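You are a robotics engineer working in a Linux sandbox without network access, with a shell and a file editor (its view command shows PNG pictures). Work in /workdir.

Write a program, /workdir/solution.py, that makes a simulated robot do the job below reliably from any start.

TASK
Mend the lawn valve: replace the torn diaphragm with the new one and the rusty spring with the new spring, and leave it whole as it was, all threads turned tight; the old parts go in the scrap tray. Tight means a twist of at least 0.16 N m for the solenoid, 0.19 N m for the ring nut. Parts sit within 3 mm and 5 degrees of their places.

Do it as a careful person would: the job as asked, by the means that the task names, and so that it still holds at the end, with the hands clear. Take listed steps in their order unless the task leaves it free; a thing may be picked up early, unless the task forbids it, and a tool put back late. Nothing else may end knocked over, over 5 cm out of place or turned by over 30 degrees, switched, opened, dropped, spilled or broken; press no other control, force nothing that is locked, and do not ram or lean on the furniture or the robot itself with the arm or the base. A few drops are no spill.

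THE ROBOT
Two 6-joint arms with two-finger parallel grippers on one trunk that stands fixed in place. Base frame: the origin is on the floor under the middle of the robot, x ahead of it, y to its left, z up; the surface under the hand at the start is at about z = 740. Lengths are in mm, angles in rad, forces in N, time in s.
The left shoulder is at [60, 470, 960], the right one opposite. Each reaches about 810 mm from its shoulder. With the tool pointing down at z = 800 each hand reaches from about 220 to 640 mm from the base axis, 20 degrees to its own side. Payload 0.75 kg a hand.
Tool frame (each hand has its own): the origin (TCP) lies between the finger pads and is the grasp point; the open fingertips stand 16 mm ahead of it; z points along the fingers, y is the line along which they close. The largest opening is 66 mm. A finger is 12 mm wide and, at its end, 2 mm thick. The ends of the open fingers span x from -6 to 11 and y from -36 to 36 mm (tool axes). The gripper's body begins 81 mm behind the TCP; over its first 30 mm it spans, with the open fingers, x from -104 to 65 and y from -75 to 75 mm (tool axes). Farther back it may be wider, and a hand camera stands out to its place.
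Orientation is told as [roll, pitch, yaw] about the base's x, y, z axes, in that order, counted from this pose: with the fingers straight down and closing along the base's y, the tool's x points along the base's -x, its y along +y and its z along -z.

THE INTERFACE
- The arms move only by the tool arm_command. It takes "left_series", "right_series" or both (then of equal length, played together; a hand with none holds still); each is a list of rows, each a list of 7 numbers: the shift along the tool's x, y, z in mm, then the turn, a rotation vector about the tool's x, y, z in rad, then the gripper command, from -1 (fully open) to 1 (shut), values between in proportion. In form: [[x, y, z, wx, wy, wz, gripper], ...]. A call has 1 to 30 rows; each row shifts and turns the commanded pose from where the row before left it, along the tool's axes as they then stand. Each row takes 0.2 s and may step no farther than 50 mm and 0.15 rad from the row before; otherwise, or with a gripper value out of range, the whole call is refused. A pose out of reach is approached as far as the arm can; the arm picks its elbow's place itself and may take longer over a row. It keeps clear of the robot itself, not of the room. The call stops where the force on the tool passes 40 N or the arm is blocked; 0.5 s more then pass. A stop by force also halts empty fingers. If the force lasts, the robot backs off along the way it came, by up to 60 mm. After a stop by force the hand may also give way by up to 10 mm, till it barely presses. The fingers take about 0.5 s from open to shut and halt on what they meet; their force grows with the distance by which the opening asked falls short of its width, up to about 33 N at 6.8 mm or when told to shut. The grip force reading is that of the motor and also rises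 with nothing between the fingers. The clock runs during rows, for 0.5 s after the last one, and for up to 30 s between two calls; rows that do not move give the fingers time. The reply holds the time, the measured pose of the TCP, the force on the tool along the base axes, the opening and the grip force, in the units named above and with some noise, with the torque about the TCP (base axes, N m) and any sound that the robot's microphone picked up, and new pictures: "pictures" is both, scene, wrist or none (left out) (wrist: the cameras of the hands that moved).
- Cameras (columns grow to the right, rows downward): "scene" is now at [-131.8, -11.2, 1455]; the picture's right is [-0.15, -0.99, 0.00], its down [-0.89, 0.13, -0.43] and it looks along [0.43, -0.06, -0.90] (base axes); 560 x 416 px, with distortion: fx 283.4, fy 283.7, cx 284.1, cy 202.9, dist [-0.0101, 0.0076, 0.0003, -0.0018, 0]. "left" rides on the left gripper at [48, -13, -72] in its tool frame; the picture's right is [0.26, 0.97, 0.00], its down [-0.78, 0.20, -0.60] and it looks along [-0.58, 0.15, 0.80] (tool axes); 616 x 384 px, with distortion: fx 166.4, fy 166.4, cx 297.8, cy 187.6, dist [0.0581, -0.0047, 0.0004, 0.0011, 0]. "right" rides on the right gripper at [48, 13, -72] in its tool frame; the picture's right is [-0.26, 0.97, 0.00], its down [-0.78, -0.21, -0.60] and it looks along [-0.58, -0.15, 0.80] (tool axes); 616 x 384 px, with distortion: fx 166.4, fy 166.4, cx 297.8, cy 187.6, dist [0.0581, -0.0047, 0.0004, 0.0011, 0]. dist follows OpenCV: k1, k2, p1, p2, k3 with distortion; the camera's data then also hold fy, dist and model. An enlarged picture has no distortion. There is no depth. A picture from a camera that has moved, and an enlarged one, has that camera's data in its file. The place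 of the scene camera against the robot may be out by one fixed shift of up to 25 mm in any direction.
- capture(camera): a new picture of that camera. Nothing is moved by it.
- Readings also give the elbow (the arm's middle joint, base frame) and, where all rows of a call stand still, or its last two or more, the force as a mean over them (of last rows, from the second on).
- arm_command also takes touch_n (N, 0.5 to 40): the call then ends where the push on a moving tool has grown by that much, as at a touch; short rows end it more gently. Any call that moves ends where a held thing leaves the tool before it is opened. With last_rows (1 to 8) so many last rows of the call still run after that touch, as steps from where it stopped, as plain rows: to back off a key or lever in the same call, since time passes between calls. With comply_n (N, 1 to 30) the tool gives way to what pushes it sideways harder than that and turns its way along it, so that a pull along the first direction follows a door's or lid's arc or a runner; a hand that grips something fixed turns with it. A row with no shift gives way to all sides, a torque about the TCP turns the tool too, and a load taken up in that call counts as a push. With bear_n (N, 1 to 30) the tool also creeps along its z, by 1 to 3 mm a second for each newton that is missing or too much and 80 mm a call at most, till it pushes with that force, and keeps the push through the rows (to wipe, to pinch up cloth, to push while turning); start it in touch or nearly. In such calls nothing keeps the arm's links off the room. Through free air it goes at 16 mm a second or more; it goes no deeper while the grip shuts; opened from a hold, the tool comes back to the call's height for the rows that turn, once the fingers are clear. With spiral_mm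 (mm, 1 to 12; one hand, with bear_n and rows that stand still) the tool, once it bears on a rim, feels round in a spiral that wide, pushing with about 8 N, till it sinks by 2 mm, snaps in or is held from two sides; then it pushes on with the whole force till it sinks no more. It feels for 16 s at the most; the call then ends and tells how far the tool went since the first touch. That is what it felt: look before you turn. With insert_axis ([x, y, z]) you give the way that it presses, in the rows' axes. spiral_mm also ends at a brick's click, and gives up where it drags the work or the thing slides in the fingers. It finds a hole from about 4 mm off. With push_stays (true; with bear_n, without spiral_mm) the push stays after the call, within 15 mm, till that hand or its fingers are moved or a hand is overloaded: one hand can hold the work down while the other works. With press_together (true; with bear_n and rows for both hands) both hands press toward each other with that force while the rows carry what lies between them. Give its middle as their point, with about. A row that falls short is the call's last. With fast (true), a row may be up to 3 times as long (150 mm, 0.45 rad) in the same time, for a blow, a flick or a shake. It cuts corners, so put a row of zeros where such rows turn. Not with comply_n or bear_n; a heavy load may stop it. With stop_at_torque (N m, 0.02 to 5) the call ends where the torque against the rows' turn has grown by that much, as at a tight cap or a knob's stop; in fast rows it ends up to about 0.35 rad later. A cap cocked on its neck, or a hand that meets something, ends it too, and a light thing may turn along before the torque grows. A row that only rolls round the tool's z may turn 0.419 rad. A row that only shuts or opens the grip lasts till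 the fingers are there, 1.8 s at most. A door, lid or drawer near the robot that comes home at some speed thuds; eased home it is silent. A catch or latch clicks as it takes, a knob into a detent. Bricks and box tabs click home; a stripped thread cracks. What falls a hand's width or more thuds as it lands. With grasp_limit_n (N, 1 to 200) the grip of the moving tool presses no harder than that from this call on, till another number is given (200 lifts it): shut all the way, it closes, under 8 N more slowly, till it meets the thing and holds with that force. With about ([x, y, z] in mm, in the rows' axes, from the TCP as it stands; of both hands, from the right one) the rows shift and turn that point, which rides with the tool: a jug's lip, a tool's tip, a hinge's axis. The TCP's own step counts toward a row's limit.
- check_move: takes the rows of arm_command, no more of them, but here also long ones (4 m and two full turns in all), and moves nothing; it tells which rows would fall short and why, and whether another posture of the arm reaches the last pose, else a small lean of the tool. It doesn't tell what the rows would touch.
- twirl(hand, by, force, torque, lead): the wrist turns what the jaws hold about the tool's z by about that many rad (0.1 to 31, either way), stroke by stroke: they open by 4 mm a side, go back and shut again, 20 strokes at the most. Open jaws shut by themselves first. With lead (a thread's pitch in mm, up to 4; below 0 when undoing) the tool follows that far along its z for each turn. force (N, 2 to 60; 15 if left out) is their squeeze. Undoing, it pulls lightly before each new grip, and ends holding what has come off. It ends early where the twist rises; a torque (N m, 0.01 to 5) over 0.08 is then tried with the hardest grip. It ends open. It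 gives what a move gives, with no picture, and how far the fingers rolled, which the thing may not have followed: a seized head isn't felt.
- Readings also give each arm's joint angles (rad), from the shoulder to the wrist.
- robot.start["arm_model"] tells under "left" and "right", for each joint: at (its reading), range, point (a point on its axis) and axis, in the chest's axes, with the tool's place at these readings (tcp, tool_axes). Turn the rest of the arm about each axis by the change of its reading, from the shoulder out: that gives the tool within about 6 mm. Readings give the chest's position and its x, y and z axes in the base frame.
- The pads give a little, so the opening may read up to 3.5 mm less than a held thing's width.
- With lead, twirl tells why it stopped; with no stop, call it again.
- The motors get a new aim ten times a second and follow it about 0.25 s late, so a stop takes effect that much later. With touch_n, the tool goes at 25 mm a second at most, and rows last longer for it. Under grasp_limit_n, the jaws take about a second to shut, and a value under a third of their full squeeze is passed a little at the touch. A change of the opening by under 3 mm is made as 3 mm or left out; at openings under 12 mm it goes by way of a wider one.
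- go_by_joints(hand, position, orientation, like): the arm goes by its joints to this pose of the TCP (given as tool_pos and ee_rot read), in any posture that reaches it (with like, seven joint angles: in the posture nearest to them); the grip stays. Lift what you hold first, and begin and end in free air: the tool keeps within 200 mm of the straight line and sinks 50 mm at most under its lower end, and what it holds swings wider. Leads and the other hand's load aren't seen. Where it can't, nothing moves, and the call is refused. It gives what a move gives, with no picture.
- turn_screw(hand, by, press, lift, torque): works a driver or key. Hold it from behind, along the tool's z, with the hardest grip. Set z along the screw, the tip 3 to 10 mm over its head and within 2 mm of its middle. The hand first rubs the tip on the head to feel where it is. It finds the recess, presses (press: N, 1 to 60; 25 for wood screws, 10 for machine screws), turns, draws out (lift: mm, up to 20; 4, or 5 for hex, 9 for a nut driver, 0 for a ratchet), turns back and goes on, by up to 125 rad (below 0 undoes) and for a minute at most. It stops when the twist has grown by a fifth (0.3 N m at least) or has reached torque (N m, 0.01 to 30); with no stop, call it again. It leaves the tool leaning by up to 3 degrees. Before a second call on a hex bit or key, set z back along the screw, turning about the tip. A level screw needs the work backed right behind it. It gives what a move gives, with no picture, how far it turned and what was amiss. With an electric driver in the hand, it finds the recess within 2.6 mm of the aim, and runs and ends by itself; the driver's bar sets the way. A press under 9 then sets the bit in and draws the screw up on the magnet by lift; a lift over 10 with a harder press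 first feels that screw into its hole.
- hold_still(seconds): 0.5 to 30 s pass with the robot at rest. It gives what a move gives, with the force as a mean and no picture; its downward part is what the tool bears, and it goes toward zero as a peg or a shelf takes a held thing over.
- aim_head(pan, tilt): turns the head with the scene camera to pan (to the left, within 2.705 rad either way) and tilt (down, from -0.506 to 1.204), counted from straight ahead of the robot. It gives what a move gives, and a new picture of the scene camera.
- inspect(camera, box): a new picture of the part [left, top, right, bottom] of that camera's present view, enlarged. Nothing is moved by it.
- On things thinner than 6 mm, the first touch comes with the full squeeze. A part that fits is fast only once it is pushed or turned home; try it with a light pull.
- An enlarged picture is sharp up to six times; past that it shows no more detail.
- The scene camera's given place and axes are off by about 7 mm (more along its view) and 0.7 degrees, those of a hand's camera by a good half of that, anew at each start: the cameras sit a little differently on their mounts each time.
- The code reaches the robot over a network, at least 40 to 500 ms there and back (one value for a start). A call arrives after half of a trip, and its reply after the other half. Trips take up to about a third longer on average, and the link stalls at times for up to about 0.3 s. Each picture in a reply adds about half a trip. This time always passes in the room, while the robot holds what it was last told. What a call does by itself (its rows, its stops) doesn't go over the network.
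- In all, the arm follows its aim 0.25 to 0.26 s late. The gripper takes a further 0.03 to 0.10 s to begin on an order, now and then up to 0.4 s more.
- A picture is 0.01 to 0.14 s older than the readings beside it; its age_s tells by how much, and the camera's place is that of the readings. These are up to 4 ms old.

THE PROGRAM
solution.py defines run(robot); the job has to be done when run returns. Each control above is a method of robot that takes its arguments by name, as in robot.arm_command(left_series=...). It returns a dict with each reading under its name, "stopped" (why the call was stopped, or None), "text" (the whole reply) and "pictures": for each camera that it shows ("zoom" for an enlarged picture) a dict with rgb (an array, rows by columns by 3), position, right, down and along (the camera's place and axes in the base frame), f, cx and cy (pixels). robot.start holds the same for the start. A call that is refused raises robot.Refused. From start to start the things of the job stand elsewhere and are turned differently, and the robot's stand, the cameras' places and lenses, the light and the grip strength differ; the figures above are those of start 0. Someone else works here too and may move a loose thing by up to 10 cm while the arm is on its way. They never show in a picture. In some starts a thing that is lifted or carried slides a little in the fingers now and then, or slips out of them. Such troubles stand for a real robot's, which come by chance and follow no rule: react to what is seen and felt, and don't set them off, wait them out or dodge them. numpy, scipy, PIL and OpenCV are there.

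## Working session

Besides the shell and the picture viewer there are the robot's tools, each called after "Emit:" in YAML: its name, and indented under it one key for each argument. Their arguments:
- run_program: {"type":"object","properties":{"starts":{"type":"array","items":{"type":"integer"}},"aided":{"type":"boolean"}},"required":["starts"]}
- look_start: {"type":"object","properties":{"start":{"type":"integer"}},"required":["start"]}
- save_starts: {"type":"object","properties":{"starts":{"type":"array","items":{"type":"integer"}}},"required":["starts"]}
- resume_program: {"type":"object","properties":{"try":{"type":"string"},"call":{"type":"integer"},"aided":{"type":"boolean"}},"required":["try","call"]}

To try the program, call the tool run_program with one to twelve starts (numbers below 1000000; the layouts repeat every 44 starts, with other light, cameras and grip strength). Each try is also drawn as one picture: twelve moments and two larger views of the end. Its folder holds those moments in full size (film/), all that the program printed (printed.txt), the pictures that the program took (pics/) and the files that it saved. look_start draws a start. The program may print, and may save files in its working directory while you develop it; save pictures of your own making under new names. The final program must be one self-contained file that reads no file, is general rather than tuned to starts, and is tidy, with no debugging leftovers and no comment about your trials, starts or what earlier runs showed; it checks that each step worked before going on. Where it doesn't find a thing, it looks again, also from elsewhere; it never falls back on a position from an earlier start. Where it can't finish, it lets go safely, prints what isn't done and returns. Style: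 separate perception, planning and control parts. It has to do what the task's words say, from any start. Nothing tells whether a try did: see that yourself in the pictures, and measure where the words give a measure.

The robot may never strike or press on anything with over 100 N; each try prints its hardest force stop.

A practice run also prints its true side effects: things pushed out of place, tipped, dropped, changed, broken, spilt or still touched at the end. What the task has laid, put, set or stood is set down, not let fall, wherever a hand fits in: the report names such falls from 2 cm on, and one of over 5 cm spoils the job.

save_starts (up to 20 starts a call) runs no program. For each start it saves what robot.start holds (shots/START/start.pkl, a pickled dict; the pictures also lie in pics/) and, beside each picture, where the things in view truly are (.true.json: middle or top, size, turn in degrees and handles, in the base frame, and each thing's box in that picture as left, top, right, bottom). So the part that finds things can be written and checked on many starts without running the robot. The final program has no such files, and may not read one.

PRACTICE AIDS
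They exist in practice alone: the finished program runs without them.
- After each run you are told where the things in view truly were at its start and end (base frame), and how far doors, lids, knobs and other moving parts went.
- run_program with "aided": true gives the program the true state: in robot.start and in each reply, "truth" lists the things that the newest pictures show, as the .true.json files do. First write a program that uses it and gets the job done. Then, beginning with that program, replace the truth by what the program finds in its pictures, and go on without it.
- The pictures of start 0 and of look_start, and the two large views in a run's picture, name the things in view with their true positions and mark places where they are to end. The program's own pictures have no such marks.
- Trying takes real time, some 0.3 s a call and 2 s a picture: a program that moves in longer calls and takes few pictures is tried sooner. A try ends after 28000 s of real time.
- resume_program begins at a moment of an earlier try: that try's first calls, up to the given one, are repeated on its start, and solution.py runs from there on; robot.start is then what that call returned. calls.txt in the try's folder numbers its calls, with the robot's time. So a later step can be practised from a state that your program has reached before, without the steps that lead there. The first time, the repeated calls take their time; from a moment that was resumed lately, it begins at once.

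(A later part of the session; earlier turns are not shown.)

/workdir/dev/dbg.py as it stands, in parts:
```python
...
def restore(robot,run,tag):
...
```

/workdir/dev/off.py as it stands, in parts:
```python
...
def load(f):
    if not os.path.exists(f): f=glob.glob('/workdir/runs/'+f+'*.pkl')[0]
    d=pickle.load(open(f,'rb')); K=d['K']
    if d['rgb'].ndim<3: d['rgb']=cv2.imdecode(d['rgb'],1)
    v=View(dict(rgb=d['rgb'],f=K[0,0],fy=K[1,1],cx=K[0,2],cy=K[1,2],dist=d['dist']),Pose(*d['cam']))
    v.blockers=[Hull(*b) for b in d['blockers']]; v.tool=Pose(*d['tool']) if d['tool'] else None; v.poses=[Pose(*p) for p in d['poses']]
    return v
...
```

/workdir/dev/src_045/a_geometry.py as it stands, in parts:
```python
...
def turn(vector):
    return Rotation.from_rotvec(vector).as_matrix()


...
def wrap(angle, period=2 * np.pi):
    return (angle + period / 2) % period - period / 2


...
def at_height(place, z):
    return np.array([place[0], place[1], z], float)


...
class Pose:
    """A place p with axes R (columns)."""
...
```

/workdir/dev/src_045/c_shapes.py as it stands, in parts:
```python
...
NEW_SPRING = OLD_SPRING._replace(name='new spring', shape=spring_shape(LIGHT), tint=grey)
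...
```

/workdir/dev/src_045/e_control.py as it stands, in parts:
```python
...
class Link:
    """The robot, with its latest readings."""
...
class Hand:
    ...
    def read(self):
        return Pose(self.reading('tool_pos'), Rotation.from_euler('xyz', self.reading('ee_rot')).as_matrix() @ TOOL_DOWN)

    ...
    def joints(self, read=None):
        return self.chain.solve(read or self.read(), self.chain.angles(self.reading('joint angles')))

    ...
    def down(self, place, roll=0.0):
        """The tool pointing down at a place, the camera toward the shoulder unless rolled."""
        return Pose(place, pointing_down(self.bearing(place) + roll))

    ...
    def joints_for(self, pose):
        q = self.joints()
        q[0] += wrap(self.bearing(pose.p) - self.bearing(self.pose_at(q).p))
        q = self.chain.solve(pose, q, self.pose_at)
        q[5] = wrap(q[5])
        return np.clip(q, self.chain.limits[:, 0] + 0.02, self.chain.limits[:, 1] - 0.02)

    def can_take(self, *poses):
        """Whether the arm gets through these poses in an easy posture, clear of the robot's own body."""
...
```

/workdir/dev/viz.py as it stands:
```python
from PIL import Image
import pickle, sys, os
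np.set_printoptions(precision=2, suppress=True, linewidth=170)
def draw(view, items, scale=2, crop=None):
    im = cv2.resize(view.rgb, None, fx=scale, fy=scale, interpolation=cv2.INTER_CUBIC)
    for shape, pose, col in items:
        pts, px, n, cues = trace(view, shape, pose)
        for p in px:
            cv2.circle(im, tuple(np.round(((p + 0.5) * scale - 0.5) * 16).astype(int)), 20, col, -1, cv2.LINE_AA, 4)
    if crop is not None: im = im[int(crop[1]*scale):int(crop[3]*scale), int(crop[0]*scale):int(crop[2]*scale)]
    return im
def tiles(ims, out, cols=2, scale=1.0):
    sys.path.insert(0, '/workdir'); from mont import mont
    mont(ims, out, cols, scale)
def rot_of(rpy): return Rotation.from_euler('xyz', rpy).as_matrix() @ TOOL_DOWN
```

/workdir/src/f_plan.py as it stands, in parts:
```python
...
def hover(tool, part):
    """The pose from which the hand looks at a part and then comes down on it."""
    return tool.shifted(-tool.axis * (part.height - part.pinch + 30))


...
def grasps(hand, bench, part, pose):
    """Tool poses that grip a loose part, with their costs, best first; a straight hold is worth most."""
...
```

Emit:
run_program:
  starts: [65,75,76,77,78,80,82,84,85,86,61,68]
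  aided: true

```text
start 65: the program ran to its end; ended at 748 s after 661 calls; force stops 0; side effects: none; picture: runs/045_start65/film.png
truly, at the start (base frame, mm): lawn valve body middle [482.0, 200.0, 775.0], turned -72.0 degrees; new diaphragm middle [445.0, 387.0, 758.0], turned -66.0 degrees; new spring middle [531.0, 444.0, 760.0], turned -28.0 degrees; valve bonnet middle [482.0, 200.0, 823.0], turned -72.0 degrees; solenoid middle [482.0, 200.0, 856.0], turned -72.0 degrees; ring nut middle [482.0, 200.0, 810.0], turned -72.0 degrees; scrap top [423.0, -154.0, 744.0], turned -58.0 degrees; diffuser middle [360.0, 0.0, 752.0], turned -79.0 degrees; scrap tray middle [423.0, -154.0, 754.0], turned -58.0 degrees; valve spares board middle [505.0, 462.0, 744.0], turned -96.0 degrees; diffuser middle [560.0, -320.0, 752.0], turned -4.0 degrees
truly, at the end (base frame, mm): lawn valve body middle [482.0, 200.0, 775.0], turned -72.0 degrees; new diaphragm middle [482.0, 200.0, 809.0], turned -49.0 degrees; new spring middle [483.0, 200.0, 815.0], turned -15.0 degrees; valve bonnet middle [482.0, 200.0, 823.0], turned -73.0 degrees; solenoid middle [482.0, 200.0, 856.0], turned -73.0 degrees; ring nut middle [482.0, 200.0, 810.0], turned 42.0 degrees; torn diaphragm middle [401.0, -138.0, 754.0], turned 159.0 degrees; rusty spring middle [432.0, -166.0, 755.0], turned 166.0 degrees; scrap top [426.0, -153.0, 744.0], turned -59.0 degrees; valve spares board middle [505.0, 462.0, 744.0], turned -96.0 degrees; diffuser middle [560.0, -320.0, 752.0], turned -4.0 degrees; scrap tray middle [426.0, -153.0, 754.0], turned -59.0 degrees; carbon mini cartridge middle [680.0, -360.0, 783.0], turned 10.0 degrees
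Trying again: the right arm was stopped: it fell short.
Trying again: the right arm was stopped: it fell short.
Trying again: the right arm was stopped: it fell short.
Trying again: the right arm was stopped: it fell short.
not done []

start 75: the program ran to its end; ended at 627 s after 576 calls; force stops 0; side effects: none; picture: runs/045_start75/film.png
truly, at the start (base frame, mm): lawn valve body middle [414.0, 37.0, 775.0], turned -123.0 degrees; new diaphragm middle [231.0, 259.0, 750.0], turned 96.0 degrees; new spring middle [262.0, 381.0, 751.0], turned 118.0 degrees; valve bonnet middle [414.0, 37.0, 823.0], turned -123.0 degrees; solenoid middle [414.0, 37.0, 856.0], turned -123.0 degrees; ring nut middle [414.0, 37.0, 810.0], turned -123.0 degrees; scrap top [430.0, -242.0, 744.0], turned -92.0 degrees; diffuser middle [260.0, -100.0, 752.0], turned -79.0 degrees; scrap tray middle [430.0, -242.0, 754.0], turned -92.0 degrees; valve spares board middle [389.0, 317.0, 744.0], turned -107.0 degrees; leaflet middle [687.0, 71.0, 873.0], turned -90.0 degrees; diffuser middle [460.0, -420.0, 752.0], turned -4.0 degrees
truly, at the end (base frame, mm): lawn valve body middle [414.0, 37.0, 775.0], turned -123.0 degrees; new diaphragm middle [414.0, 37.0, 809.0], turned -125.0 degrees; new spring middle [414.0, 37.0, 815.0], turned 82.0 degrees; valve bonnet middle [414.0, 37.0, 823.0], turned -123.0 degrees; solenoid middle [414.0, 37.0, 856.0], turned -123.0 degrees; ring nut middle [414.0, 37.0, 810.0], turned -6.0 degrees; torn diaphragm middle [418.0, -208.0, 754.0], turned 140.0 degrees; rusty spring middle [422.0, -270.0, 755.0], turned 170.0 degrees; scrap top [433.0, -240.0, 744.0], turned -92.0 degrees; diffuser middle [460.0,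 -420.0, 752.0], turned -4.0 degrees; valve spares board middle [389.0, 317.0, 744.0], turned -107.0 degrees; carbon mini cartridge middle [580.0, -460.0, 783.0], turned 10.0 degrees; scrap tray middle [433.0, -240.0, 754.0], turned -92.0 degrees
not done []

start 76: the program ran to its end; ended at 904 s after 663 calls; force stops 0; side effects: none; picture: runs/045_start76/film.png
truly, at the start (base frame, mm): lawn valve body middle [387.0, 67.0, 775.0], turned -40.0 degrees; new diaphragm middle [279.0, 413.0, 756.0], turned -126.0 degrees; new spring middle [388.0, 297.0, 751.0], turned -140.0 degrees; valve bonnet middle [387.0, 67.0, 823.0], turned -40.0 degrees; solenoid middle [387.0, 67.0, 856.0], turned -40.0 degrees; ring nut middle [387.0, 67.0, 810.0], turned -40.0 degrees; scrap top [369.0, -186.0, 744.0], turned -52.0 degrees; scrap tray middle [369.0, -186.0, 754.0], turned -52.0 degrees; diffuser middle [210.0, -50.0, 752.0], turned -79.0 degrees; diffuser middle [410.0, -370.0, 752.0], turned -4.0 degrees; valve spares board middle [346.0, 442.0, 744.0], turned -52.0 degrees; leaflet middle [653.0, 83.0, 873.0], turned -91.0 degrees; carbon mini cartridge middle [530.0, -410.0, 783.0], turned 10.0 degrees
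truly, at the end (base frame, mm): lawn valve body middle [386.0, 68.0, 775.0], turned -40.0 degrees; new diaphragm middle [386.0, 68.0, 809.0], turned 116.0 degrees; new spring middle [386.0, 68.0, 815.0], turned 119.0 degrees; valve bonnet middle [386.0, 68.0, 823.0], turned -60.0 degrees; solenoid middle [386.0, 68.0, 856.0], turned -59.0 degrees; ring nut middle [386.0, 68.0, 810.0], turned 77.0 degrees; torn diaphragm middle [343.0, -167.0, 754.0], turned 8.0 degrees; rusty spring middle [382.0, -212.0, 755.0], turned 8.0 degrees; scrap top [372.0, -182.0, 744.0], turned -53.0 degrees; valve spares board middle [347.0, 442.0, 744.0], turned -52.0 degrees; diffuser middle [410.0, -370.0, 752.0], turned -4.0 degrees; carbon mini cartridge middle [530.0, -410.0, 783.0], turned 10.0 degrees; scrap tray middle [372.0, -182.0, 754.0], turned -53.0 degrees
not done []

start 77: the program ran to its end; ended at 751 s after 535 calls; force stops 0; side effects: none; picture: runs/045_start77/film.png
truly, at the start (base frame, mm): lawn valve body middle [303.0, 41.0, 775.0], turned -96.0 degrees; new diaphragm middle [251.0, 325.0, 750.0], turned 137.0 degrees; new spring middle [300.0, 212.0, 751.0], turned -22.0 degrees; valve bonnet middle [303.0, 41.0, 823.0], turned -96.0 degrees; solenoid middle [303.0, 41.0, 856.0], turned -96.0 degrees; ring nut middle [303.0, 41.0, 810.0], turned -96.0 degrees; scrap top [425.0, -317.0, 744.0], turned -110.0 degrees; diffuser middle [260.0, -150.0, 752.0], turned -79.0 degrees; scrap tray middle [425.0, -317.0, 754.0], turned -110.0 degrees; valve spares board middle [401.0, 371.0, 744.0], turned -82.0 degrees; diffuser middle [460.0, -470.0, 752.0], turned -4.0 degrees; leaflet middle [681.0, -4.0, 873.0], turned -99.0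 degrees; carbon mini cartridge middle [580.0, -510.0, 783.0], turned 10.0 degrees
truly, at the end (base frame, mm): lawn valve body middle [303.0, 41.0, 775.0], turned -96.0 degrees; new diaphragm middle [302.0, 41.0, 809.0], turned -164.0 degrees; new spring middle [302.0, 41.0, 815.0], turned 21.0 degrees; valve bonnet middle [303.0, 41.0, 823.0], turned -97.0 degrees; solenoid middle [303.0, 41.0, 856.0], turned -97.0 degrees; ring nut middle [303.0, 41.0, 810.0], turned 28.0 degrees; torn diaphragm middle [433.0, -286.0, 754.0], turned 89.0 degrees; rusty spring middle [409.0, -343.0, 755.0], turned -91.0 degrees; scrap top [429.0, -316.0, 744.0], turned -110.0 degrees; diffuser middle [460.0, -470.0, 752.0], turned -4.0 degrees; valve spares board middle [401.0, 371.0, 744.0], turned -82.0 degrees; scrap tray middle [429.0, -316.0, 754.0], turned -110.0 degrees; carbon mini cartridge middle [580.0, -510.0, 783.0], turned 10.0 degrees; diffuser middle [260.0, -150.0, 752.0], turned -79.0 degrees
not done []

start 78: the program ran to its end; ended at 692 s after 612 calls; force stops 0; side effects: none; picture: runs/045_start78/film.png
truly, at the start (base frame, mm): lawn valve body middle [457.0, 96.0, 775.0], turned -74.0 degrees; new diaphragm middle [266.0, 253.0, 750.0], turned -19.0 degrees; new spring middle [366.0, 424.0, 760.0], turned 120.0 degrees; valve bonnet middle [457.0, 96.0, 823.0], turned -74.0 degrees; solenoid middle [457.0, 96.0, 856.0], turned -74.0 degrees; ring nut middle [457.0, 96.0, 810.0], turned -74.0 degrees; scrap top [410.0, -215.0, 744.0], turned -63.0 degrees; diffuser middle [260.0, -100.0, 752.0], turned -79.0 degrees; valve spares board middle [361.0, 407.0, 744.0], turned -62.0 degrees; scrap tray middle [410.0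, -215.0, 754.0], turned -63.0 degrees
truly, at the end (base frame, mm): lawn valve body middle [457.0, 96.0, 775.0], turned -74.0 degrees; new spring middle [456.0, 97.0, 815.0], turned 159.0 degrees; valve bonnet middle [457.0, 96.0, 823.0], turned -75.0 degrees; solenoid middle [457.0, 96.0, 856.0], turned -74.0 degrees; ring nut middle [457.0, 96.0, 810.0], turned 38.0 degrees; torn diaphragm middle [390.0, -179.0, 754.0], turned -165.0 degrees; rusty spring middle [412.0, -239.0, 755.0], turned 178.0 degrees; scrap top [414.0, -209.0, 744.0], turned -63.0 degrees; valve spares board middle [361.0, 407.0, 744.0], turned -62.0 degrees; diffuser middle [460.0, -420.0, 752.0], turned -4.0 degrees; carbon mini cartridge middle [580.0, -460.0, 783.0], turned 10.0 degrees; scrap tray middle [414.0, -209.0, 754.0], turned -63.0 degrees
not done []

start 80: the program ran to its end; ended at 746 s after 623 calls; force stops 0; side effects: none; picture: runs/045_start80/film.png
truly, at the start (base frame, mm): lawn valve body middle [481.0, 78.0, 775.0], turned -45.0 degrees; new diaphragm middle [545.0, 256.0, 750.0], turned -104.0 degrees; new spring middle [327.0, 289.0, 751.0], turned -73.0 degrees; valve bonnet middle [481.0, 78.0, 823.0], turned -45.0 degrees; solenoid middle [481.0, 78.0, 856.0], turned -45.0 degrees; ring nut middle [481.0, 78.0, 810.0], turned -45.0 degrees; scrap top [403.0, -339.0, 744.0], turned -86.0 degrees; diffuser middle [310.0, -150.0, 752.0], turned -79.0 degrees; scrap tray middle [403.0, -339.0, 754.0], turned -86.0 degrees; valve spares board middle [435.0, 318.0, 744.0], turned -87.0 degrees
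truly, at the end (base frame, mm): lawn valve body middle [481.0, 78.0, 775.0], turned -45.0 degrees; new diaphragm middle [481.0, 78.0, 809.0], turned -29.0 degrees; new spring middle [482.0, 78.0, 815.0], turned 6.0 degrees; valve bonnet middle [481.0, 78.0, 823.0], turned -45.0 degrees; solenoid middle [481.0, 78.0, 856.0], turned -45.0 degrees; ring nut middle [481.0, 78.0, 810.0], turned 54.0 degrees; torn diaphragm middle [390.0, -303.0, 754.0], turned 176.0 degrees; rusty spring middle [401.0, -366.0, 755.0], turned -23.0 degrees; scrap top [405.0, -333.0, 744.0], turned -86.0 degrees; scrap tray middle [405.0, -333.0, 754.0], turned -86.0 degrees; diffuser middle [510.0, -470.0, 752.0], turned -4.0 degrees; valve spares board middle [435.0, 318.0, 744.0], turned -87.0 degrees; diffuser middle [310.0, -150.0, 752.0], turned -79.0 degrees; carbon mini cartridge middle [630.0, -510.0, 783.0], turned 10.0 degrees
not done []

start 82: the program ran to its end; ended at 610 s after 579 calls; force stops 0; side effects: none; picture: runs/045_start82/film.png
truly, at the start (base frame, mm): lawn valve body middle [436.0, 87.0, 775.0], turned -54.0 degrees; new diaphragm middle [394.0, 292.0, 758.0], turned -95.0 degrees; new spring middle [517.0, 332.0, 751.0], turned 85.0 degrees; valve bonnet middle [436.0, 87.0, 823.0], turned -54.0 degrees; solenoid middle [436.0, 87.0, 856.0], turned -54.0 degrees; ring nut middle [436.0, 87.0, 810.0], turned -54.0 degrees; scrap top [381.0, -310.0, 744.0], turned -55.0 degrees; diffuser middle [260.0, -150.0, 752.0], turned -79.0 degrees; scrap tray middle [381.0, -310.0, 754.0], turned -55.0 degrees; valve spares board middle [380.0, 352.0, 744.0], turned -85.0 degrees; leaflet middle [689.0, 1.0, 873.0], turned -98.0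 degrees
truly, at the end (base frame, mm): lawn valve body middle [436.0, 87.0, 775.0], turned -54.0 degrees; new diaphragm middle [437.0, 88.0, 809.0], turned -30.0 degrees; new spring middle [436.0, 88.0, 815.0], turned 140.0 degrees; valve bonnet middle [437.0, 88.0, 823.0], turned -53.0 degrees; solenoid middle [437.0, 88.0, 856.0], turned -53.0 degrees; ring nut middle [436.0, 87.0, 810.0], turned 65.0 degrees; torn diaphragm middle [394.0, -334.0, 754.0], turned 175.0 degrees; rusty spring middle [357.0, -284.0, 755.0], turned 174.0 degrees; scrap top [383.0, -306.0, 744.0], turned -54.0 degrees; diffuser middle [460.0, -470.0, 752.0], turned -4.0 degrees; valve spares board middle [380.0, 352.0, 744.0], turned -85.0 degrees; scrap tray middle [383.0, -306.0, 754.0], turned -54.0 degrees; carbon mini cartridge middle [580.0, -510.0, 783.0], turned 10.0 degrees; diffuser middle [260.0, -150.0, 752.0], turned -79.0 degrees
not done []

start 84: the program ran to its end; ended at 622 s after 556 calls; force stops 0; side effects: none; picture: runs/045_start84/film.png
truly, at the start (base frame, mm): lawn valve body middle [349.0, 203.0, 775.0], turned -88.0 degrees; new diaphragm middle [317.0, 504.0, 758.0], turned -14.0 degrees; new spring middle [446.0, 468.0, 751.0], turned 6.0 degrees; valve bonnet middle [349.0, 203.0, 823.0], turned -88.0 degrees; solenoid middle [349.0, 203.0, 856.0], turned -88.0 degrees; ring nut middle [349.0, 203.0, 810.0], turned -88.0 degrees; scrap top [316.0, -183.0, 744.0], turned -68.0 degrees; diffuser middle [260.0, 0.0, 752.0], turned -79.0 degrees; scrap tray middle [316.0, -183.0, 754.0], turned -68.0 degrees; valve spares board middle [289.0, 478.0, 744.0], turned -72.0 degrees; diffuser middle [460.0, -320.0, 752.0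], turned -4.0 degrees; leaflet middle [714.0, 165.0, 873.0], turned -86.0 degrees
truly, at the end (base frame, mm): lawn valve body middle [349.0, 204.0, 775.0], turned -88.0 degrees; valve bonnet middle [349.0, 204.0, 823.0], turned -88.0 degrees; solenoid middle [348.0, 204.0, 856.0], turned -88.0 degrees; ring nut middle [349.0, 204.0, 810.0], turned 23.0 degrees; torn diaphragm middle [292.0, -148.0, 754.0], turned -139.0 degrees; rusty spring middle [322.0, -209.0, 755.0], turned -170.0 degrees; scrap top [316.0, -175.0, 744.0], turned -67.0 degrees; valve spares board middle [289.0, 477.0, 744.0], turned -72.0 degrees; diffuser middle [460.0, -320.0, 752.0], turned -4.0 degrees; carbon mini cartridge middle [580.0, -360.0, 783.0], turned 10.0 degrees; scrap tray middle [316.0, -175.0, 754.0], turned -67.0 degrees
not done []

start 85: the program ran to its end; ended at 691 s after 644 calls; force stops 0; side effects: none; picture: runs/045_start85/film.png
truly, at the start (base frame, mm): lawn valve body middle [445.0, 47.0, 775.0], turned -109.0 degrees; new diaphragm middle [366.0, 384.0, 758.0], turned -80.0 degrees; new spring middle [317.0, 293.0, 760.0], turned 30.0 degrees; valve bonnet middle [445.0, 47.0, 823.0], turned -109.0 degrees; solenoid middle [445.0, 47.0, 856.0], turned -109.0 degrees; ring nut middle [445.0, 47.0, 810.0], turned -109.0 degrees; scrap top [272.0, -255.0, 744.0], turned -99.0 degrees; diffuser middle [260.0, -100.0, 752.0], turned -79.0 degrees; scrap tray middle [272.0, -255.0, 754.0], turned -99.0 degrees; valve spares board middle [333.0, 376.0, 744.0], turned -100.0 degrees; diffuser middle [460.0, -420.0, 752.0], turned -4.0 degrees; leaflet middle [706.0, 31.0, 873.0], turned -78.0 degrees
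truly, at the end (base frame, mm): lawn valve body middle [445.0, 48.0, 775.0], turned -109.0 degrees; new diaphragm middle [445.0, 49.0, 809.0], turned -78.0 degrees; new spring middle [445.0, 49.0, 815.0], turned 49.0 degrees; valve bonnet middle [445.0, 49.0, 823.0], turned -111.0 degrees; solenoid middle [445.0, 49.0, 856.0], turned -110.0 degrees; ring nut middle [445.0, 48.0, 810.0], turned 36.0 degrees; torn diaphragm middle [260.0, -219.0, 754.0], turned -149.0 degrees; rusty spring middle [262.0, -283.0, 755.0], turned -170.0 degrees; scrap top [269.0, -253.0, 744.0], turned -98.0 degrees; valve spares board middle [333.0, 376.0, 744.0], turned -100.0 degrees; diffuser middle [460.0, -420.0, 752.0], turned -4.0 degrees; scrap tray middle [269.0, -253.0, 754.0], turned -98.0 degrees; carbon mini cartridge middle [580.0, -460.0, 783.0], turned 10.0 degrees
not done []

start 86: the program ran to its end; ended at 598 s after 547 calls; force stops 0; side effects: none; picture: runs/045_start86/film.png
truly, at the start (base frame, mm): lawn valve body middle [311.0, 101.0, 775.0], turned -134.0 degrees; new diaphragm middle [253.0, 375.0, 758.0], turned 10.0 degrees; new spring middle [317.0, 242.0, 760.0], turned 13.0 degrees; valve bonnet middle [311.0, 101.0, 823.0], turned -134.0 degrees; solenoid middle [311.0, 101.0, 856.0], turned -134.0 degrees; ring nut middle [311.0, 101.0, 810.0], turned -134.0 degrees; scrap top [378.0, -275.0, 744.0], turned -112.0 degrees; diffuser middle [210.0, -150.0, 752.0], turned -79.0 degrees; valve spares board middle [309.0, 323.0, 744.0], turned -91.0 degrees; scrap tray middle [378.0, -275.0, 754.0], turned -112.0 degrees
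truly, at the end (base frame, mm): lawn valve body middle [312.0, 101.0, 775.0], turned -134.0 degrees; new diaphragm middle [312.0, 102.0, 809.0], turned 46.0 degrees; new spring middle [312.0, 103.0, 815.0], turned 13.0 degrees; valve bonnet middle [312.0, 101.0, 823.0], turned -134.0 degrees; solenoid middle [312.0, 101.0, 856.0], turned -134.0 degrees; ring nut middle [312.0, 101.0, 810.0], turned -16.0 degrees; torn diaphragm middle [380.0, -242.0, 754.0], turned -92.0 degrees; rusty spring middle [357.0, -301.0, 755.0], turned -139.0 degrees; scrap top [378.0, -274.0, 744.0], turned -112.0 degrees; diffuser middle [410.0, -470.0, 752.0], turned -4.0 degrees; valve spares board middle [310.0, 323.0, 744.0], turned -91.0 degrees; carbon mini cartridge middle [530.0, -510.0, 783.0], turned 10.0 degrees; scrap tray middle [378.0, -274.0, 754.0], turned -112.0 degrees; diffuser middle [210.0, -150.0, 752.0], turned -79.0 degrees
not done []

start 61: the program ran to its end; ended at 790 s after 698 calls; force stops 0; side effects: none; picture: runs/045_start61/film.png
truly, at the start (base frame, mm): lawn valve body middle [485.0, 79.0, 775.0], turned -97.0 degrees; new diaphragm middle [231.0, 251.0, 758.0], turned 74.0 degrees; new spring middle [301.0, 88.0, 751.0], turned 171.0 degrees; valve bonnet middle [485.0, 79.0, 823.0], turned -97.0 degrees; solenoid middle [485.0, 79.0, 856.0], turned -97.0 degrees; ring nut middle [485.0, 79.0, 810.0], turned -97.0 degrees; scrap top [638.0, -252.0, 744.0], turned -33.0 degrees; valve spares board middle [215.0, 202.0, 744.0], turned -31.0 degrees; diffuser middle [537.0, -169.0, 752.0], turned -34.0 degrees; scrap tray middle [638.0, -252.0, 754.0], turned -33.0 degrees
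truly, at the end (base frame, mm): lawn valve body middle [485.0, 79.0, 775.0], turned -97.0 degrees; new diaphragm middle [485.0, 80.0, 809.0], turned -121.0 degrees; new spring middle [484.0, 80.0, 815.0], turned -132.0 degrees; valve bonnet middle [485.0, 79.0, 823.0], turned -97.0 degrees; solenoid middle [485.0, 79.0, 856.0], turned -97.0 degrees; ring nut middle [485.0, 79.0, 810.0], turned 21.0 degrees; torn diaphragm middle [616.0, -254.0, 753.0], turned -89.0 degrees; rusty spring middle [599.0, -227.0, 755.0], turned 123.0 degrees; scrap top [637.0, -253.0, 744.0], turned -33.0 degrees; orange plug middle [453.0, 613.0, 755.0], turned -94.0 degrees; orange plug middle [479.0, 639.0, 755.0], turned -11.0 degrees; orange lead middle [537.0, 555.0, 752.0]; green plug middle [501.0, 661.0, 755.0], turned -48.0 degrees; valve spares board middle [215.0, 202.0, 744.0], turned -31.0 degrees; green lead middle [585.0, 603.0, 752.0]; second lead board middle [573.0, 615.0, 744.0], turned -45.0 degrees
not done []

start 68: the program ran to its end; ended at 630 s after 502 calls; force stops 0; side effects: none; picture: runs/045_start68/film.png
truly, at the start (base frame, mm): lawn valve body middle [450.0, 124.0, 775.0], turned -79.0 degrees; new diaphragm middle [437.0, 350.0, 758.0], turned 46.0 degrees; new spring middle [539.0, 323.0, 750.0], turned -123.0 degrees; valve bonnet middle [450.0, 124.0, 823.0], turned -79.0 degrees; solenoid middle [450.0, 124.0, 856.0], turned -79.0 degrees; ring nut middle [450.0, 124.0, 810.0], turned -79.0 degrees; scrap top [479.0, -247.0, 744.0], turned -117.0 degrees; valve spares board middle [459.0, 359.0, 744.0], turned -125.0 degrees; diffuser middle [310.0, -100.0, 752.0], turned -79.0 degrees; scrap tray middle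 [479.0, -247.0, 754.0], turned -117.0 degrees
truly, at the end (base frame, mm): lawn valve body middle [448.0, 125.0, 775.0], turned -79.0 degrees; new diaphragm middle [447.0, 125.0, 810.0], turned 77.0 degrees; new spring middle [539.0, 323.0, 750.0], turned -123.0 degrees; valve bonnet middle [301.0, 178.0, 759.0], turned -131.0 degrees; solenoid middle [301.0, 178.0, 792.0], turned -131.0 degrees; ring nut middle [300.0, 178.0, 750.0], turned 50.0 degrees; torn diaphragm middle [482.0, -210.0, 754.0], turned -179.0 degrees; rusty spring middle [464.0, -270.0, 755.0], turned -178.0 degrees; scrap top [480.0, -243.0, 744.0], turned -117.0 degrees; valve spares board middle [459.0, 359.0, 744.0], turned -125.0 degrees; diffuser middle [510.0, -420.0, 752.0], turned -4.0 degrees; scrap tray middle [480.0, -243.0, 754.0], turned -117.0 degrees; carbon mini cartridge middle [630.0, -460.0, 783.0], turned 10.0 degrees; diffuser middle [310.0, -100.0, 752.0], turned -79.0 degrees
Trying again: the bonnet slipped out of the fingers.
Trying again: neither hand can get at the new spring.
Trying again: neither hand can get at the new spring.
Trying again: neither hand can get at the new spring.
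Trying again: neither hand can get at the new spring.
not done ['put in the new spring (neither hand can get at the new spring)', 'put the bonnet back', 'screw the ring nut tight', 'turn the solenoid tight', 'check the closed valve']
```

```bash
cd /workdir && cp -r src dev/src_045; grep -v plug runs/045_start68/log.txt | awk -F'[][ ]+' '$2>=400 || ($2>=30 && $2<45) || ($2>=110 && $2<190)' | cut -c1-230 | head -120
```

```text
[  32   44] > lookouts 
[  37   46] fit_part new diaphragm 1 [442.5 354.6 751.3] d [-1.5 -1.4  1. ] tilt [-0.2 -0.1] share 1.00 128 T[437, 350, 758] y46.0 t0
[  37   46] > lookouts 
[  42   48] fit_part new spring 1 [532.9 322.9 752.7] d [-5.1 -1.1  0.3] tilt [-49.4  33.4] share 0.78 64 T[539, 323, 750] y-123.0 t90
[  42   48] === stash 2 at call 42
[  42   48] #### step 2 bring the valve within easy reach
[ 112  148] > take_out bonnet
[ 115  154]  plate [452.  127.6 740.7] d [-0.8 -0.7] yaw 96.8 share 1.00 94 T[450, 124, 775] y-79.0 t0
[ 117  155]  plate [452.7 128.5 740.7] d [0.7 0.9] yaw 96.8 share 1.00 91 T[450, 124, 775] y-79.0 t0
[ 124  164]  gripped left [454.9 129.  860.2] tilt [-0.2 -0.1] w 26.6 33.0 F [ 5.6 -6.2  0.8] M [0.13, 0.1, 0.0] lag [  1 -20 -12  -1   3   3] q6 0.83
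[ 127  168]  STOPPED arm_command stopped in row 2 (left hand): the held thing left the tool; the commanded pose is now the measured one
[ 127  168]  TROUBLE in take_out the bonnet slipped out of the fingers
[ 129  171] > find_in_valve bonnet
[ 131  172]  plate [452.  128.2 740.7] d [-0.6 -0.3] yaw 96.8 share 1.00 93 T[450, 124, 775] y-79.0 t0
[ 134  174]  seated bonnet miss [-0.1  0.2  0.5] t0 share 0.93 229 look True T[450, 124, 823] y-78.0 t0 T[450, 124, 775] y-79.0 t0
[ 134  174] > take_out bonnet
[ 138  180]  plate [452.  127.7 740.7] d [-0.1 -0.5] yaw 96.8 share 1.00 93 T[450, 124, 775] y-79.0 t0
[ 140  182]  plate [452.3 128.5 740.7] d [0.3 0.7] yaw 96.8 share 1.00 92 T[450, 124, 775] y-79.0 t0
[ 155  196]  settle took 10
[ 156  198]  gripped left [454.3 128.7 861.6] tilt [-0.2  0.2] w 26.6 33.2 F [ 0.3 -0.6  0.2] M [0.11, 0.06, -0.03] lag [ -1 -28  -9  -1  -2  -4] q6 0.85
[ 160  202]  fit_held bonnet pinch [ 0.3  0.2 14.4] d [-1.7  0.2  2.5] lean -0.0 was 0.2 share 0.97 102 w 26.6 T[448, 124, 892] y-78.0 t0
[ 160  202] places bonnet [[304, 184], [332, 524], [304, 84], [612, 556]]
[ 160  202] > set_down left  
[ 164  206]  fit_held bonnet pinch [ 0.2  0.1 14.5] d [-0.2 -0.1  0.1] lean -0.3 was -0.0 share 0.94 102 w 26.6 T[298, 176, 799] y-131.0 t1
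[ 173  215]  lowered short 6.5 in 8 calls, off [ 2.5 -1.4]
[ 173  215]   left [305.9 182.8 797.7] tilt [-0.4 -0.9] w 26.6 33.1 F [ 1.4 -4.7  6.8] M [0.11, 0.09, 0.01] lag [ 6 -7  1  1 -8 -4] q6 0.10
[ 175  218] === stash 4 at call 175
[ 175  218] #### step 4 scrap the rusty spring
[ 175  218] > take_out rusty spring
[ 179  223]  plate [450.7 128.8 740.7] d [-1.5  0.3] yaw 97.0 share 1.00 93 T[448, 125, 775] y-79.0 t0
[ 181  225]  plate [451.3 130.4 740.7] d [0.6 1.6] yaw 97.0 share 1.00 75 T[448, 125, 775] y-79.0 t0
[ 402  478]  fit_part new diaphragm 2 [438.1 351.7 759. ] d [-0.3 -0.4  0.1] tilt [-0. -0.] share 0.82 256 T[437, 350, 758] y46.0 t0
[ 408  487]  gripped left [439.1 350.9 772.2] tilt [0.1 0.1] w 11.5 13.0 F [ 2.3 -0.8  0.1] M [0.04, 0.08, 0.06] lag [ -1 -19  -8   6  -1  11] q6 -0.11
[ 411  490]  fit_held new diaphragm pinch [ 0.8 -0.2 10.3] d [-0.4 -0.2  0.1] lean -0.8 was 0.1 share 0.86 88 w 11.2 T[437, 350, 917] y47.0 t1
[ 411  490] > insert new diaphragm
[ 413  493]  plate [450.3 129.5 740.7] d [-1.  -0.7] yaw 96.9 share 1.00 86 T[448, 125, 775] y-79.0 t0
[ 414  493]  fit_held new diaphragm pinch [ 0.8 -0.1 10.4] d [0.1 0.1 0.1] lean -0.7 was -0.8 share 0.88 88 w 11.2 T[448, 127, 915] y78.0 t1
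[ 416  495]  plate [451.3 130.2 740.7] d [1.  0.8] yaw 97.0 share 1.00 79 T[448, 125, 775] y-79.0 t0
[ 424  503]  lowered short 0.6 in 5 calls, off [-0.5  0.1]
[ 424  503]   left [451.5 130.3 823.2] tilt [ 0.7 -0.6] w 11.2 12.9 F [-0.4  0.9  2.5] M [0.06, 0.08, 0.0] lag [-6 -6 -5  2 -5  2] q6 0.85
[ 426  506] > find_in_valve new diaphragm
[ 428  507]  plate [450.9 129.8 740.7] d [-0.4 -0.5] yaw 97.0 share 1.00 73 T[448, 125, 775] y-79.0 t0
[ 431  509]  seated new diaphragm miss [-0.8 -0.3 -0.9] t0 share 0.99 96 look True T[447, 125, 810] y77.0 t0 T[448, 125, 775] y-79.0 t0
[ 431  509] === stash 7 at call 431
[ 431  509] #### step 7 put in the new spring
[ 431  509] > pick new spring left
[ 432  509]  grasp left (array([535.4, 328.8, 764.5]), 'tilt', array([-39.9,  27. ]), 'roll -1.9') cost 2.47 1 checks
[ 440  521]  fit_part new spring 2 [539.5 322.3 752.7] d [ 8.7  0.3 -2.2] tilt [-50.5 -78.1] share 0.71 128 T[539, 323, 750] y-123.0 t90
[ 440  521] > pick new spring left
[ 440  521]  grasp left None cost 3.52 0 checks
[ 440  521]  TROUBLE in pick neither hand can get at the new spring
[ 442  525] > lookouts 
[ 447  532] fit_part new spring 1 [541.6 326.1 736.6] d [-12.4   6.1 -15.6] tilt [-49.2 -66.3] share 0.86 64 T[539, 323, 750] y-123.0 t90
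[ 447  532] > pick new spring left
[ 448  532]  grasp left (array([531.9, 331.2, 760.3]), 'tilt', array([-18.5, -24.9]), 'roll 2.8') cost 3.48 1 checks
[ 455  547]  fit_part new spring 2 [537.7 315.5 749. ] d [ -1.3 -10.5  -2.7] tilt [51.4 73.5] share 0.76 128 T[539, 323, 750] y-123.0 t90
[ 455  547] > pick new spring left
[ 455  547]  grasp left None cost 3.98 0 checks
[ 455  547]  TROUBLE in pick neither hand can get at the new spring
[ 457  551] > lookouts 
[ 462  559] fit_part new spring 1 [542.  323.9 736.8] d [-10.    5.9 -15.3] tilt [-48.  -67.3] share 0.88 64 T[539, 323, 750] y-123.0 t90
[ 462  559] > pick new spring left
[ 463  559]  grasp left (array([531.1, 329.5, 760.2]), 'tilt', array([-18.1, -25.3]), 'roll 2.8') cost 3.48 1 checks
[ 468  565]  fit_part new spring 2 [538.7 316.  748.9] d [ 0.3 -8.3 -2.7] tilt [-51.7 -73.9] share 0.72 128 T[539, 323, 750] y-123.0 t90
[ 468  565] > pick new spring left
[ 468  565]  grasp left None cost 3.98 0 checks
[ 468  565]  TROUBLE in pick neither hand can get at the new spring
[ 470  569] > lookouts 
[ 475  577] fit_part new spring 1 [542.5 325.7 739.3] d [-11.5   7.7 -12.8] tilt [-49.5 -67.4] share 0.89 64 T[539, 323, 750] y-123.0 t90
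[ 475  577] > pick new spring left
[ 476  577]  grasp left (array([533. , 330.8, 759.9]), 'tilt', array([-19. , -25.8]), 'roll 2.8') cost 3.54 1 checks
[ 483  592]  fit_part new spring 2 [538.2 314.8 749.1] d [ -2.  -10.6  -2.4] tilt [-52.8 -73.2] share 0.77 128 T[539, 323, 750] y-123.0 t90
[ 483  592] > pick new spring left
[ 483  592]  grasp left None cost 3.98 0 checks
[ 483  592]  TROUBLE in pick neither hand can get at the new spring
[ 485  596] > lookouts 
[ 490  604] fit_part new spring 1 [541.6 325.2 742.8] d [-12.4   7.2  -9.4] tilt [-50.5 -68.5] share 0.80 64 T[539, 323, 750] y-123.0 t90
[ 490  604] > pick new spring left
[ 491  604]  grasp left (array([532.7, 330.5, 759.4]), 'tilt', array([-19.9, -27. ]), 'roll 2.8') cost 3.63 1 checks
[ 498  619]  fit_part new spring 2 [538.7 313.6 749.9] d [ -1.4 -11.5  -1.3] tilt [-51.7 -74.1] share 0.77 128 T[539, 323, 750] y-123.0 t90
[ 498  619] > pick new spring left
[ 498  619]  grasp left None cost 3.97 0 checks
[ 498  619]  TROUBLE in pick neither hand can get at the new spring
[ 502  630] not done ['put in the new spring (neither hand can get at the new spring)', 'put the bonnet back', 'screw the ring nut tight', 'turn the solenoid tight', 'check the closed valve']
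```

```bash
cd /workdir && grep -v plug runs/045_start65/log.txt | grep -B7 -A2 "TROUBLE" | cut -c1-200 | head -70
```

```text
[ 206  234] fit_part rusty spring 1 [398.6 125.7 756.8] d [ 0.6 -0.3  3. ] tilt [ 0.3 -0.3] share 1.00 64 T[402, 130, 751] y-131.0 t0
[ 206  234] > pick rusty spring right
[ 208  237]  grasp right (array([396.8, 122.6, 768.9]), 'tilt', array([ 24.9, -15.1]), 'roll -0.0') cost 2.55 2 checks
[ 215  248]  fit_part rusty spring 2 [381.1 137.  764. ] d [-17.5  11.4   7.2] tilt [ 0.5 -0.1] share 0.92 115 T[402, 130, 751] y-131.0 t0
[ 215  248] > pick rusty spring right
[ 216  248]  grasp right (array([379.4, 133.8, 776.1]), 'tilt', array([ 25.6, -14. ]), 'roll -0.0') cost 2.59 1 checks
[ 221  254]  fit_part rusty spring 2 [380.1 135.9 763.7] d [-1.  -1.1 -0.3] tilt [0.4 0.1] share 0.87 128 T[402, 130, 751] y-131.0 t0
[ 233  265]  TROUBLE in settle the right arm was stopped: it fell short
[ 235  268] > lookouts 
[ 241  275] fit_part rusty spring 1 [397.2 126.2 754.5] d [1.2 0.2 0.8] tilt [-0.3 -0.5] share 1.00 64 T[402, 130, 751] y-131.0 t0
[ 241  275] > pick rusty spring right
[ 243  278]  grasp right (array([395.1, 123.4, 766.7]), 'tilt', array([ 23.1, -17. ]), 'roll -0.1') cost 2.65 2 checks
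[ 250  289]  fit_part rusty spring 2 [380.7 137.3 764.3] d [-16.6  11.2   9.7] tilt [ 0.4 -0.2] share 0.84 113 T[402, 130, 751] y-131.0 t0
[ 250  289] > pick rusty spring right
[ 251  289]  grasp right (array([379.3, 134. , 776.3]), 'tilt', array([ 27.1, -10.7]), 'roll 0.1') cost 2.64 1 checks
[ 256  295]  fit_part rusty spring 2 [380.5 135.1 762.9] d [-0.2 -2.2 -1.3] tilt [0.3 0.3] share 0.94 128 T[402, 130, 751] y-131.0 t0
[ 261  300]  gripped right [379.1 131.8 774. ] tilt [26.8 -9.7] w 19.4 21.6 F [4.1 7.9 0.7] M [0.06, 0.07, -0.04] lag [ -3 -29  -5   6   0   7] q6 0.20
[ 263  303]  TROUBLE in pick the right arm was stopped: it fell short
[ 264  304] > find_tray
[ 264  304]  > lookouts 
--
[ 326  367]   left [394.8  73.5 759.5] tilt [0.6 0.8] w 11.4 11.9 F [-4.9  5.1  5.1] M [0.05, -0.12, 0.1] lag [  2 -11 -10   3  -1  -2] q6 0.08
[ 328  370] > pick torn diaphragm right
[ 331  375]  grasp right (array([393.9,  72.4, 765.8]), 'tilt', array([20.1, -0. ]), 'roll 0.6') cost 2.15 3 checks
[ 338  385]  fit_part torn diaphragm 2 [376.1  87.8 757.7] d [-17.8  13.5   6. ] tilt [-0.4  1.4] share 0.83 232 T[393, 81, 750] y-133.0 t0
[ 338  385] > pick torn diaphragm right
[ 339  385]  grasp right (array([375.5,  86.2, 771.8]), 'tilt', array([17.3, -7.9]), 'roll 0.0') cost 2.04 1 checks
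[ 344  393]  fit_part torn diaphragm 2 [373.9  88.8 759.6] d [-2.2  1.   1.8] tilt [-5.4  3.2] share 0.73 253 T[393, 81, 750] y-133.0 t0
[ 353  402]  TROUBLE in settle the right arm was stopped: it fell short
[ 355  405] > lookouts 
[ 361  413] fit_part torn diaphragm 1 [388.5  76.2 747.1] d [ 2.5 -1.8 -4.6] tilt [ 0.  -0.1] share 0.79 132 T[393, 80, 750] y-133.0 t0
[ 361  413] > pick torn diaphragm right
[ 363  416]  grasp right (array([386.5,  75.3, 765.8]), 'tilt', array([ 16. , -12.2]), 'roll -0.1') cost 2.09 2 checks
[ 370  427]  fit_part torn diaphragm 2 [373.7  88.5 759.2] d [-14.   11.7   7.4] tilt [-0.1  0.6] share 0.71 242 T[393, 80, 750] y-133.0 t0
[ 370  427] > pick torn diaphragm right
[ 371  427]  grasp right (array([373.2,  86.8, 773.3]), 'tilt', array([18.7, -6.4]), 'roll 0.2') cost 2.06 1 checks
[ 376  433]  fit_part torn diaphragm 2 [373.6  86.4 761. ] d [-0.  -2.1  1.7] tilt [-2.3  5.4] share 0.76 239 T[393, 80, 750] y-133.0 t0
[ 383  442]  gripped right [375.1  85.7 778.2] tilt [17.4 -1.9] w 11.5 11.1 F [ 5.5  8.7 -0.5] M [-0.13, -0.01, -0.05] lag [ -3 -24 -16   3   6   0] q6 0.26
[ 384  444]  TROUBLE in pick the right arm was stopped: it fell short
[ 386  446] > find_tray
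[ 386  446]  > lookouts 
```

```bash
cd /workdir && cat > dev/t_lying.py <<'E'
exec(open('/workdir/dev/off.py').read())
exec(open('/workdir/dev/dbg.py').read().split('def snapshot')[0].split('_call=Link.call')[0]); exec('def snapshot'+open('/workdir/dev/dbg.py').read().split('def snapshot')[1])
class FR:
    class Refused(Exception): pass
    def check_move(self,**k): return {'every row is in reach':1}
def offline(run,tag):
    st=pickle.load(open(f'/workdir/runs/{run}/stash_{tag}.pkl','rb')); r=FR(); r.start=st['start']
    job=restore(r,run,tag)
    for h in job.hands: h.aim=h.joints()
    return job
if __name__=='__main__':
    np.set_printoptions(precision=2,suppress=True)
    job=offline('045_start68',7); h=job.hands[0]; b=job.bench; print(h.chain.limits)
    R=turn(np.radians([-51.7,-74,0])); pose=Pose(np.array([538.7,315,749.5])-R[:,2]*11.5,R); b.places[NEW_SPRING]=pose
    for c,t in grasps(h,b,NEW_SPRING,pose):
        print('%.2f'%c,t.axis,'roll %.2f'%wrap(t.yaw-h.down(t.p).yaw),h.joints_for(t),h.joints_for(Pose(at_height(t.p,930),t.R)),h.can_take(Pose(at_height(t.p,930),t.R),hover(t,NEW_SPRING),t))
E
python3 dev/t_lying.py
```

```text
[[-3.05  3.05]
 [-1.82  1.22]
 [ 0.03  3.11]
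 [-3.05  3.05]
 [-1.83  2.2 ]
 [-3.05  3.05]]
3.98 [ 0.63 -0.44 -0.64] roll -0.30 [-0.16  0.67  2.07 -2.41  0.58 -2.81] [-0.16  0.2   2.02 -1.29  0.4  -1.6 ] False
4.31 [ 0.51 -0.36 -0.78] roll 2.84 [-0.19  0.63  1.98 -1.9   0.32  0.87] [-0.2   0.22  1.87 -0.54  0.52  2.31] False
6.22 [ 0.53 -0.58 -0.62] roll -0.01 [-0.07  0.71  1.98 -1.98  0.68 -2.29] [-0.07  0.26  1.95 -1.27  0.63 -1.43] False
6.29 [ 0.72 -0.3  -0.62] roll -0.60 [-0.27  0.64  2.1   0.22 -0.47 -0.24] [-0.25  0.17  2.1  -1.79  0.16 -2.24] False
```

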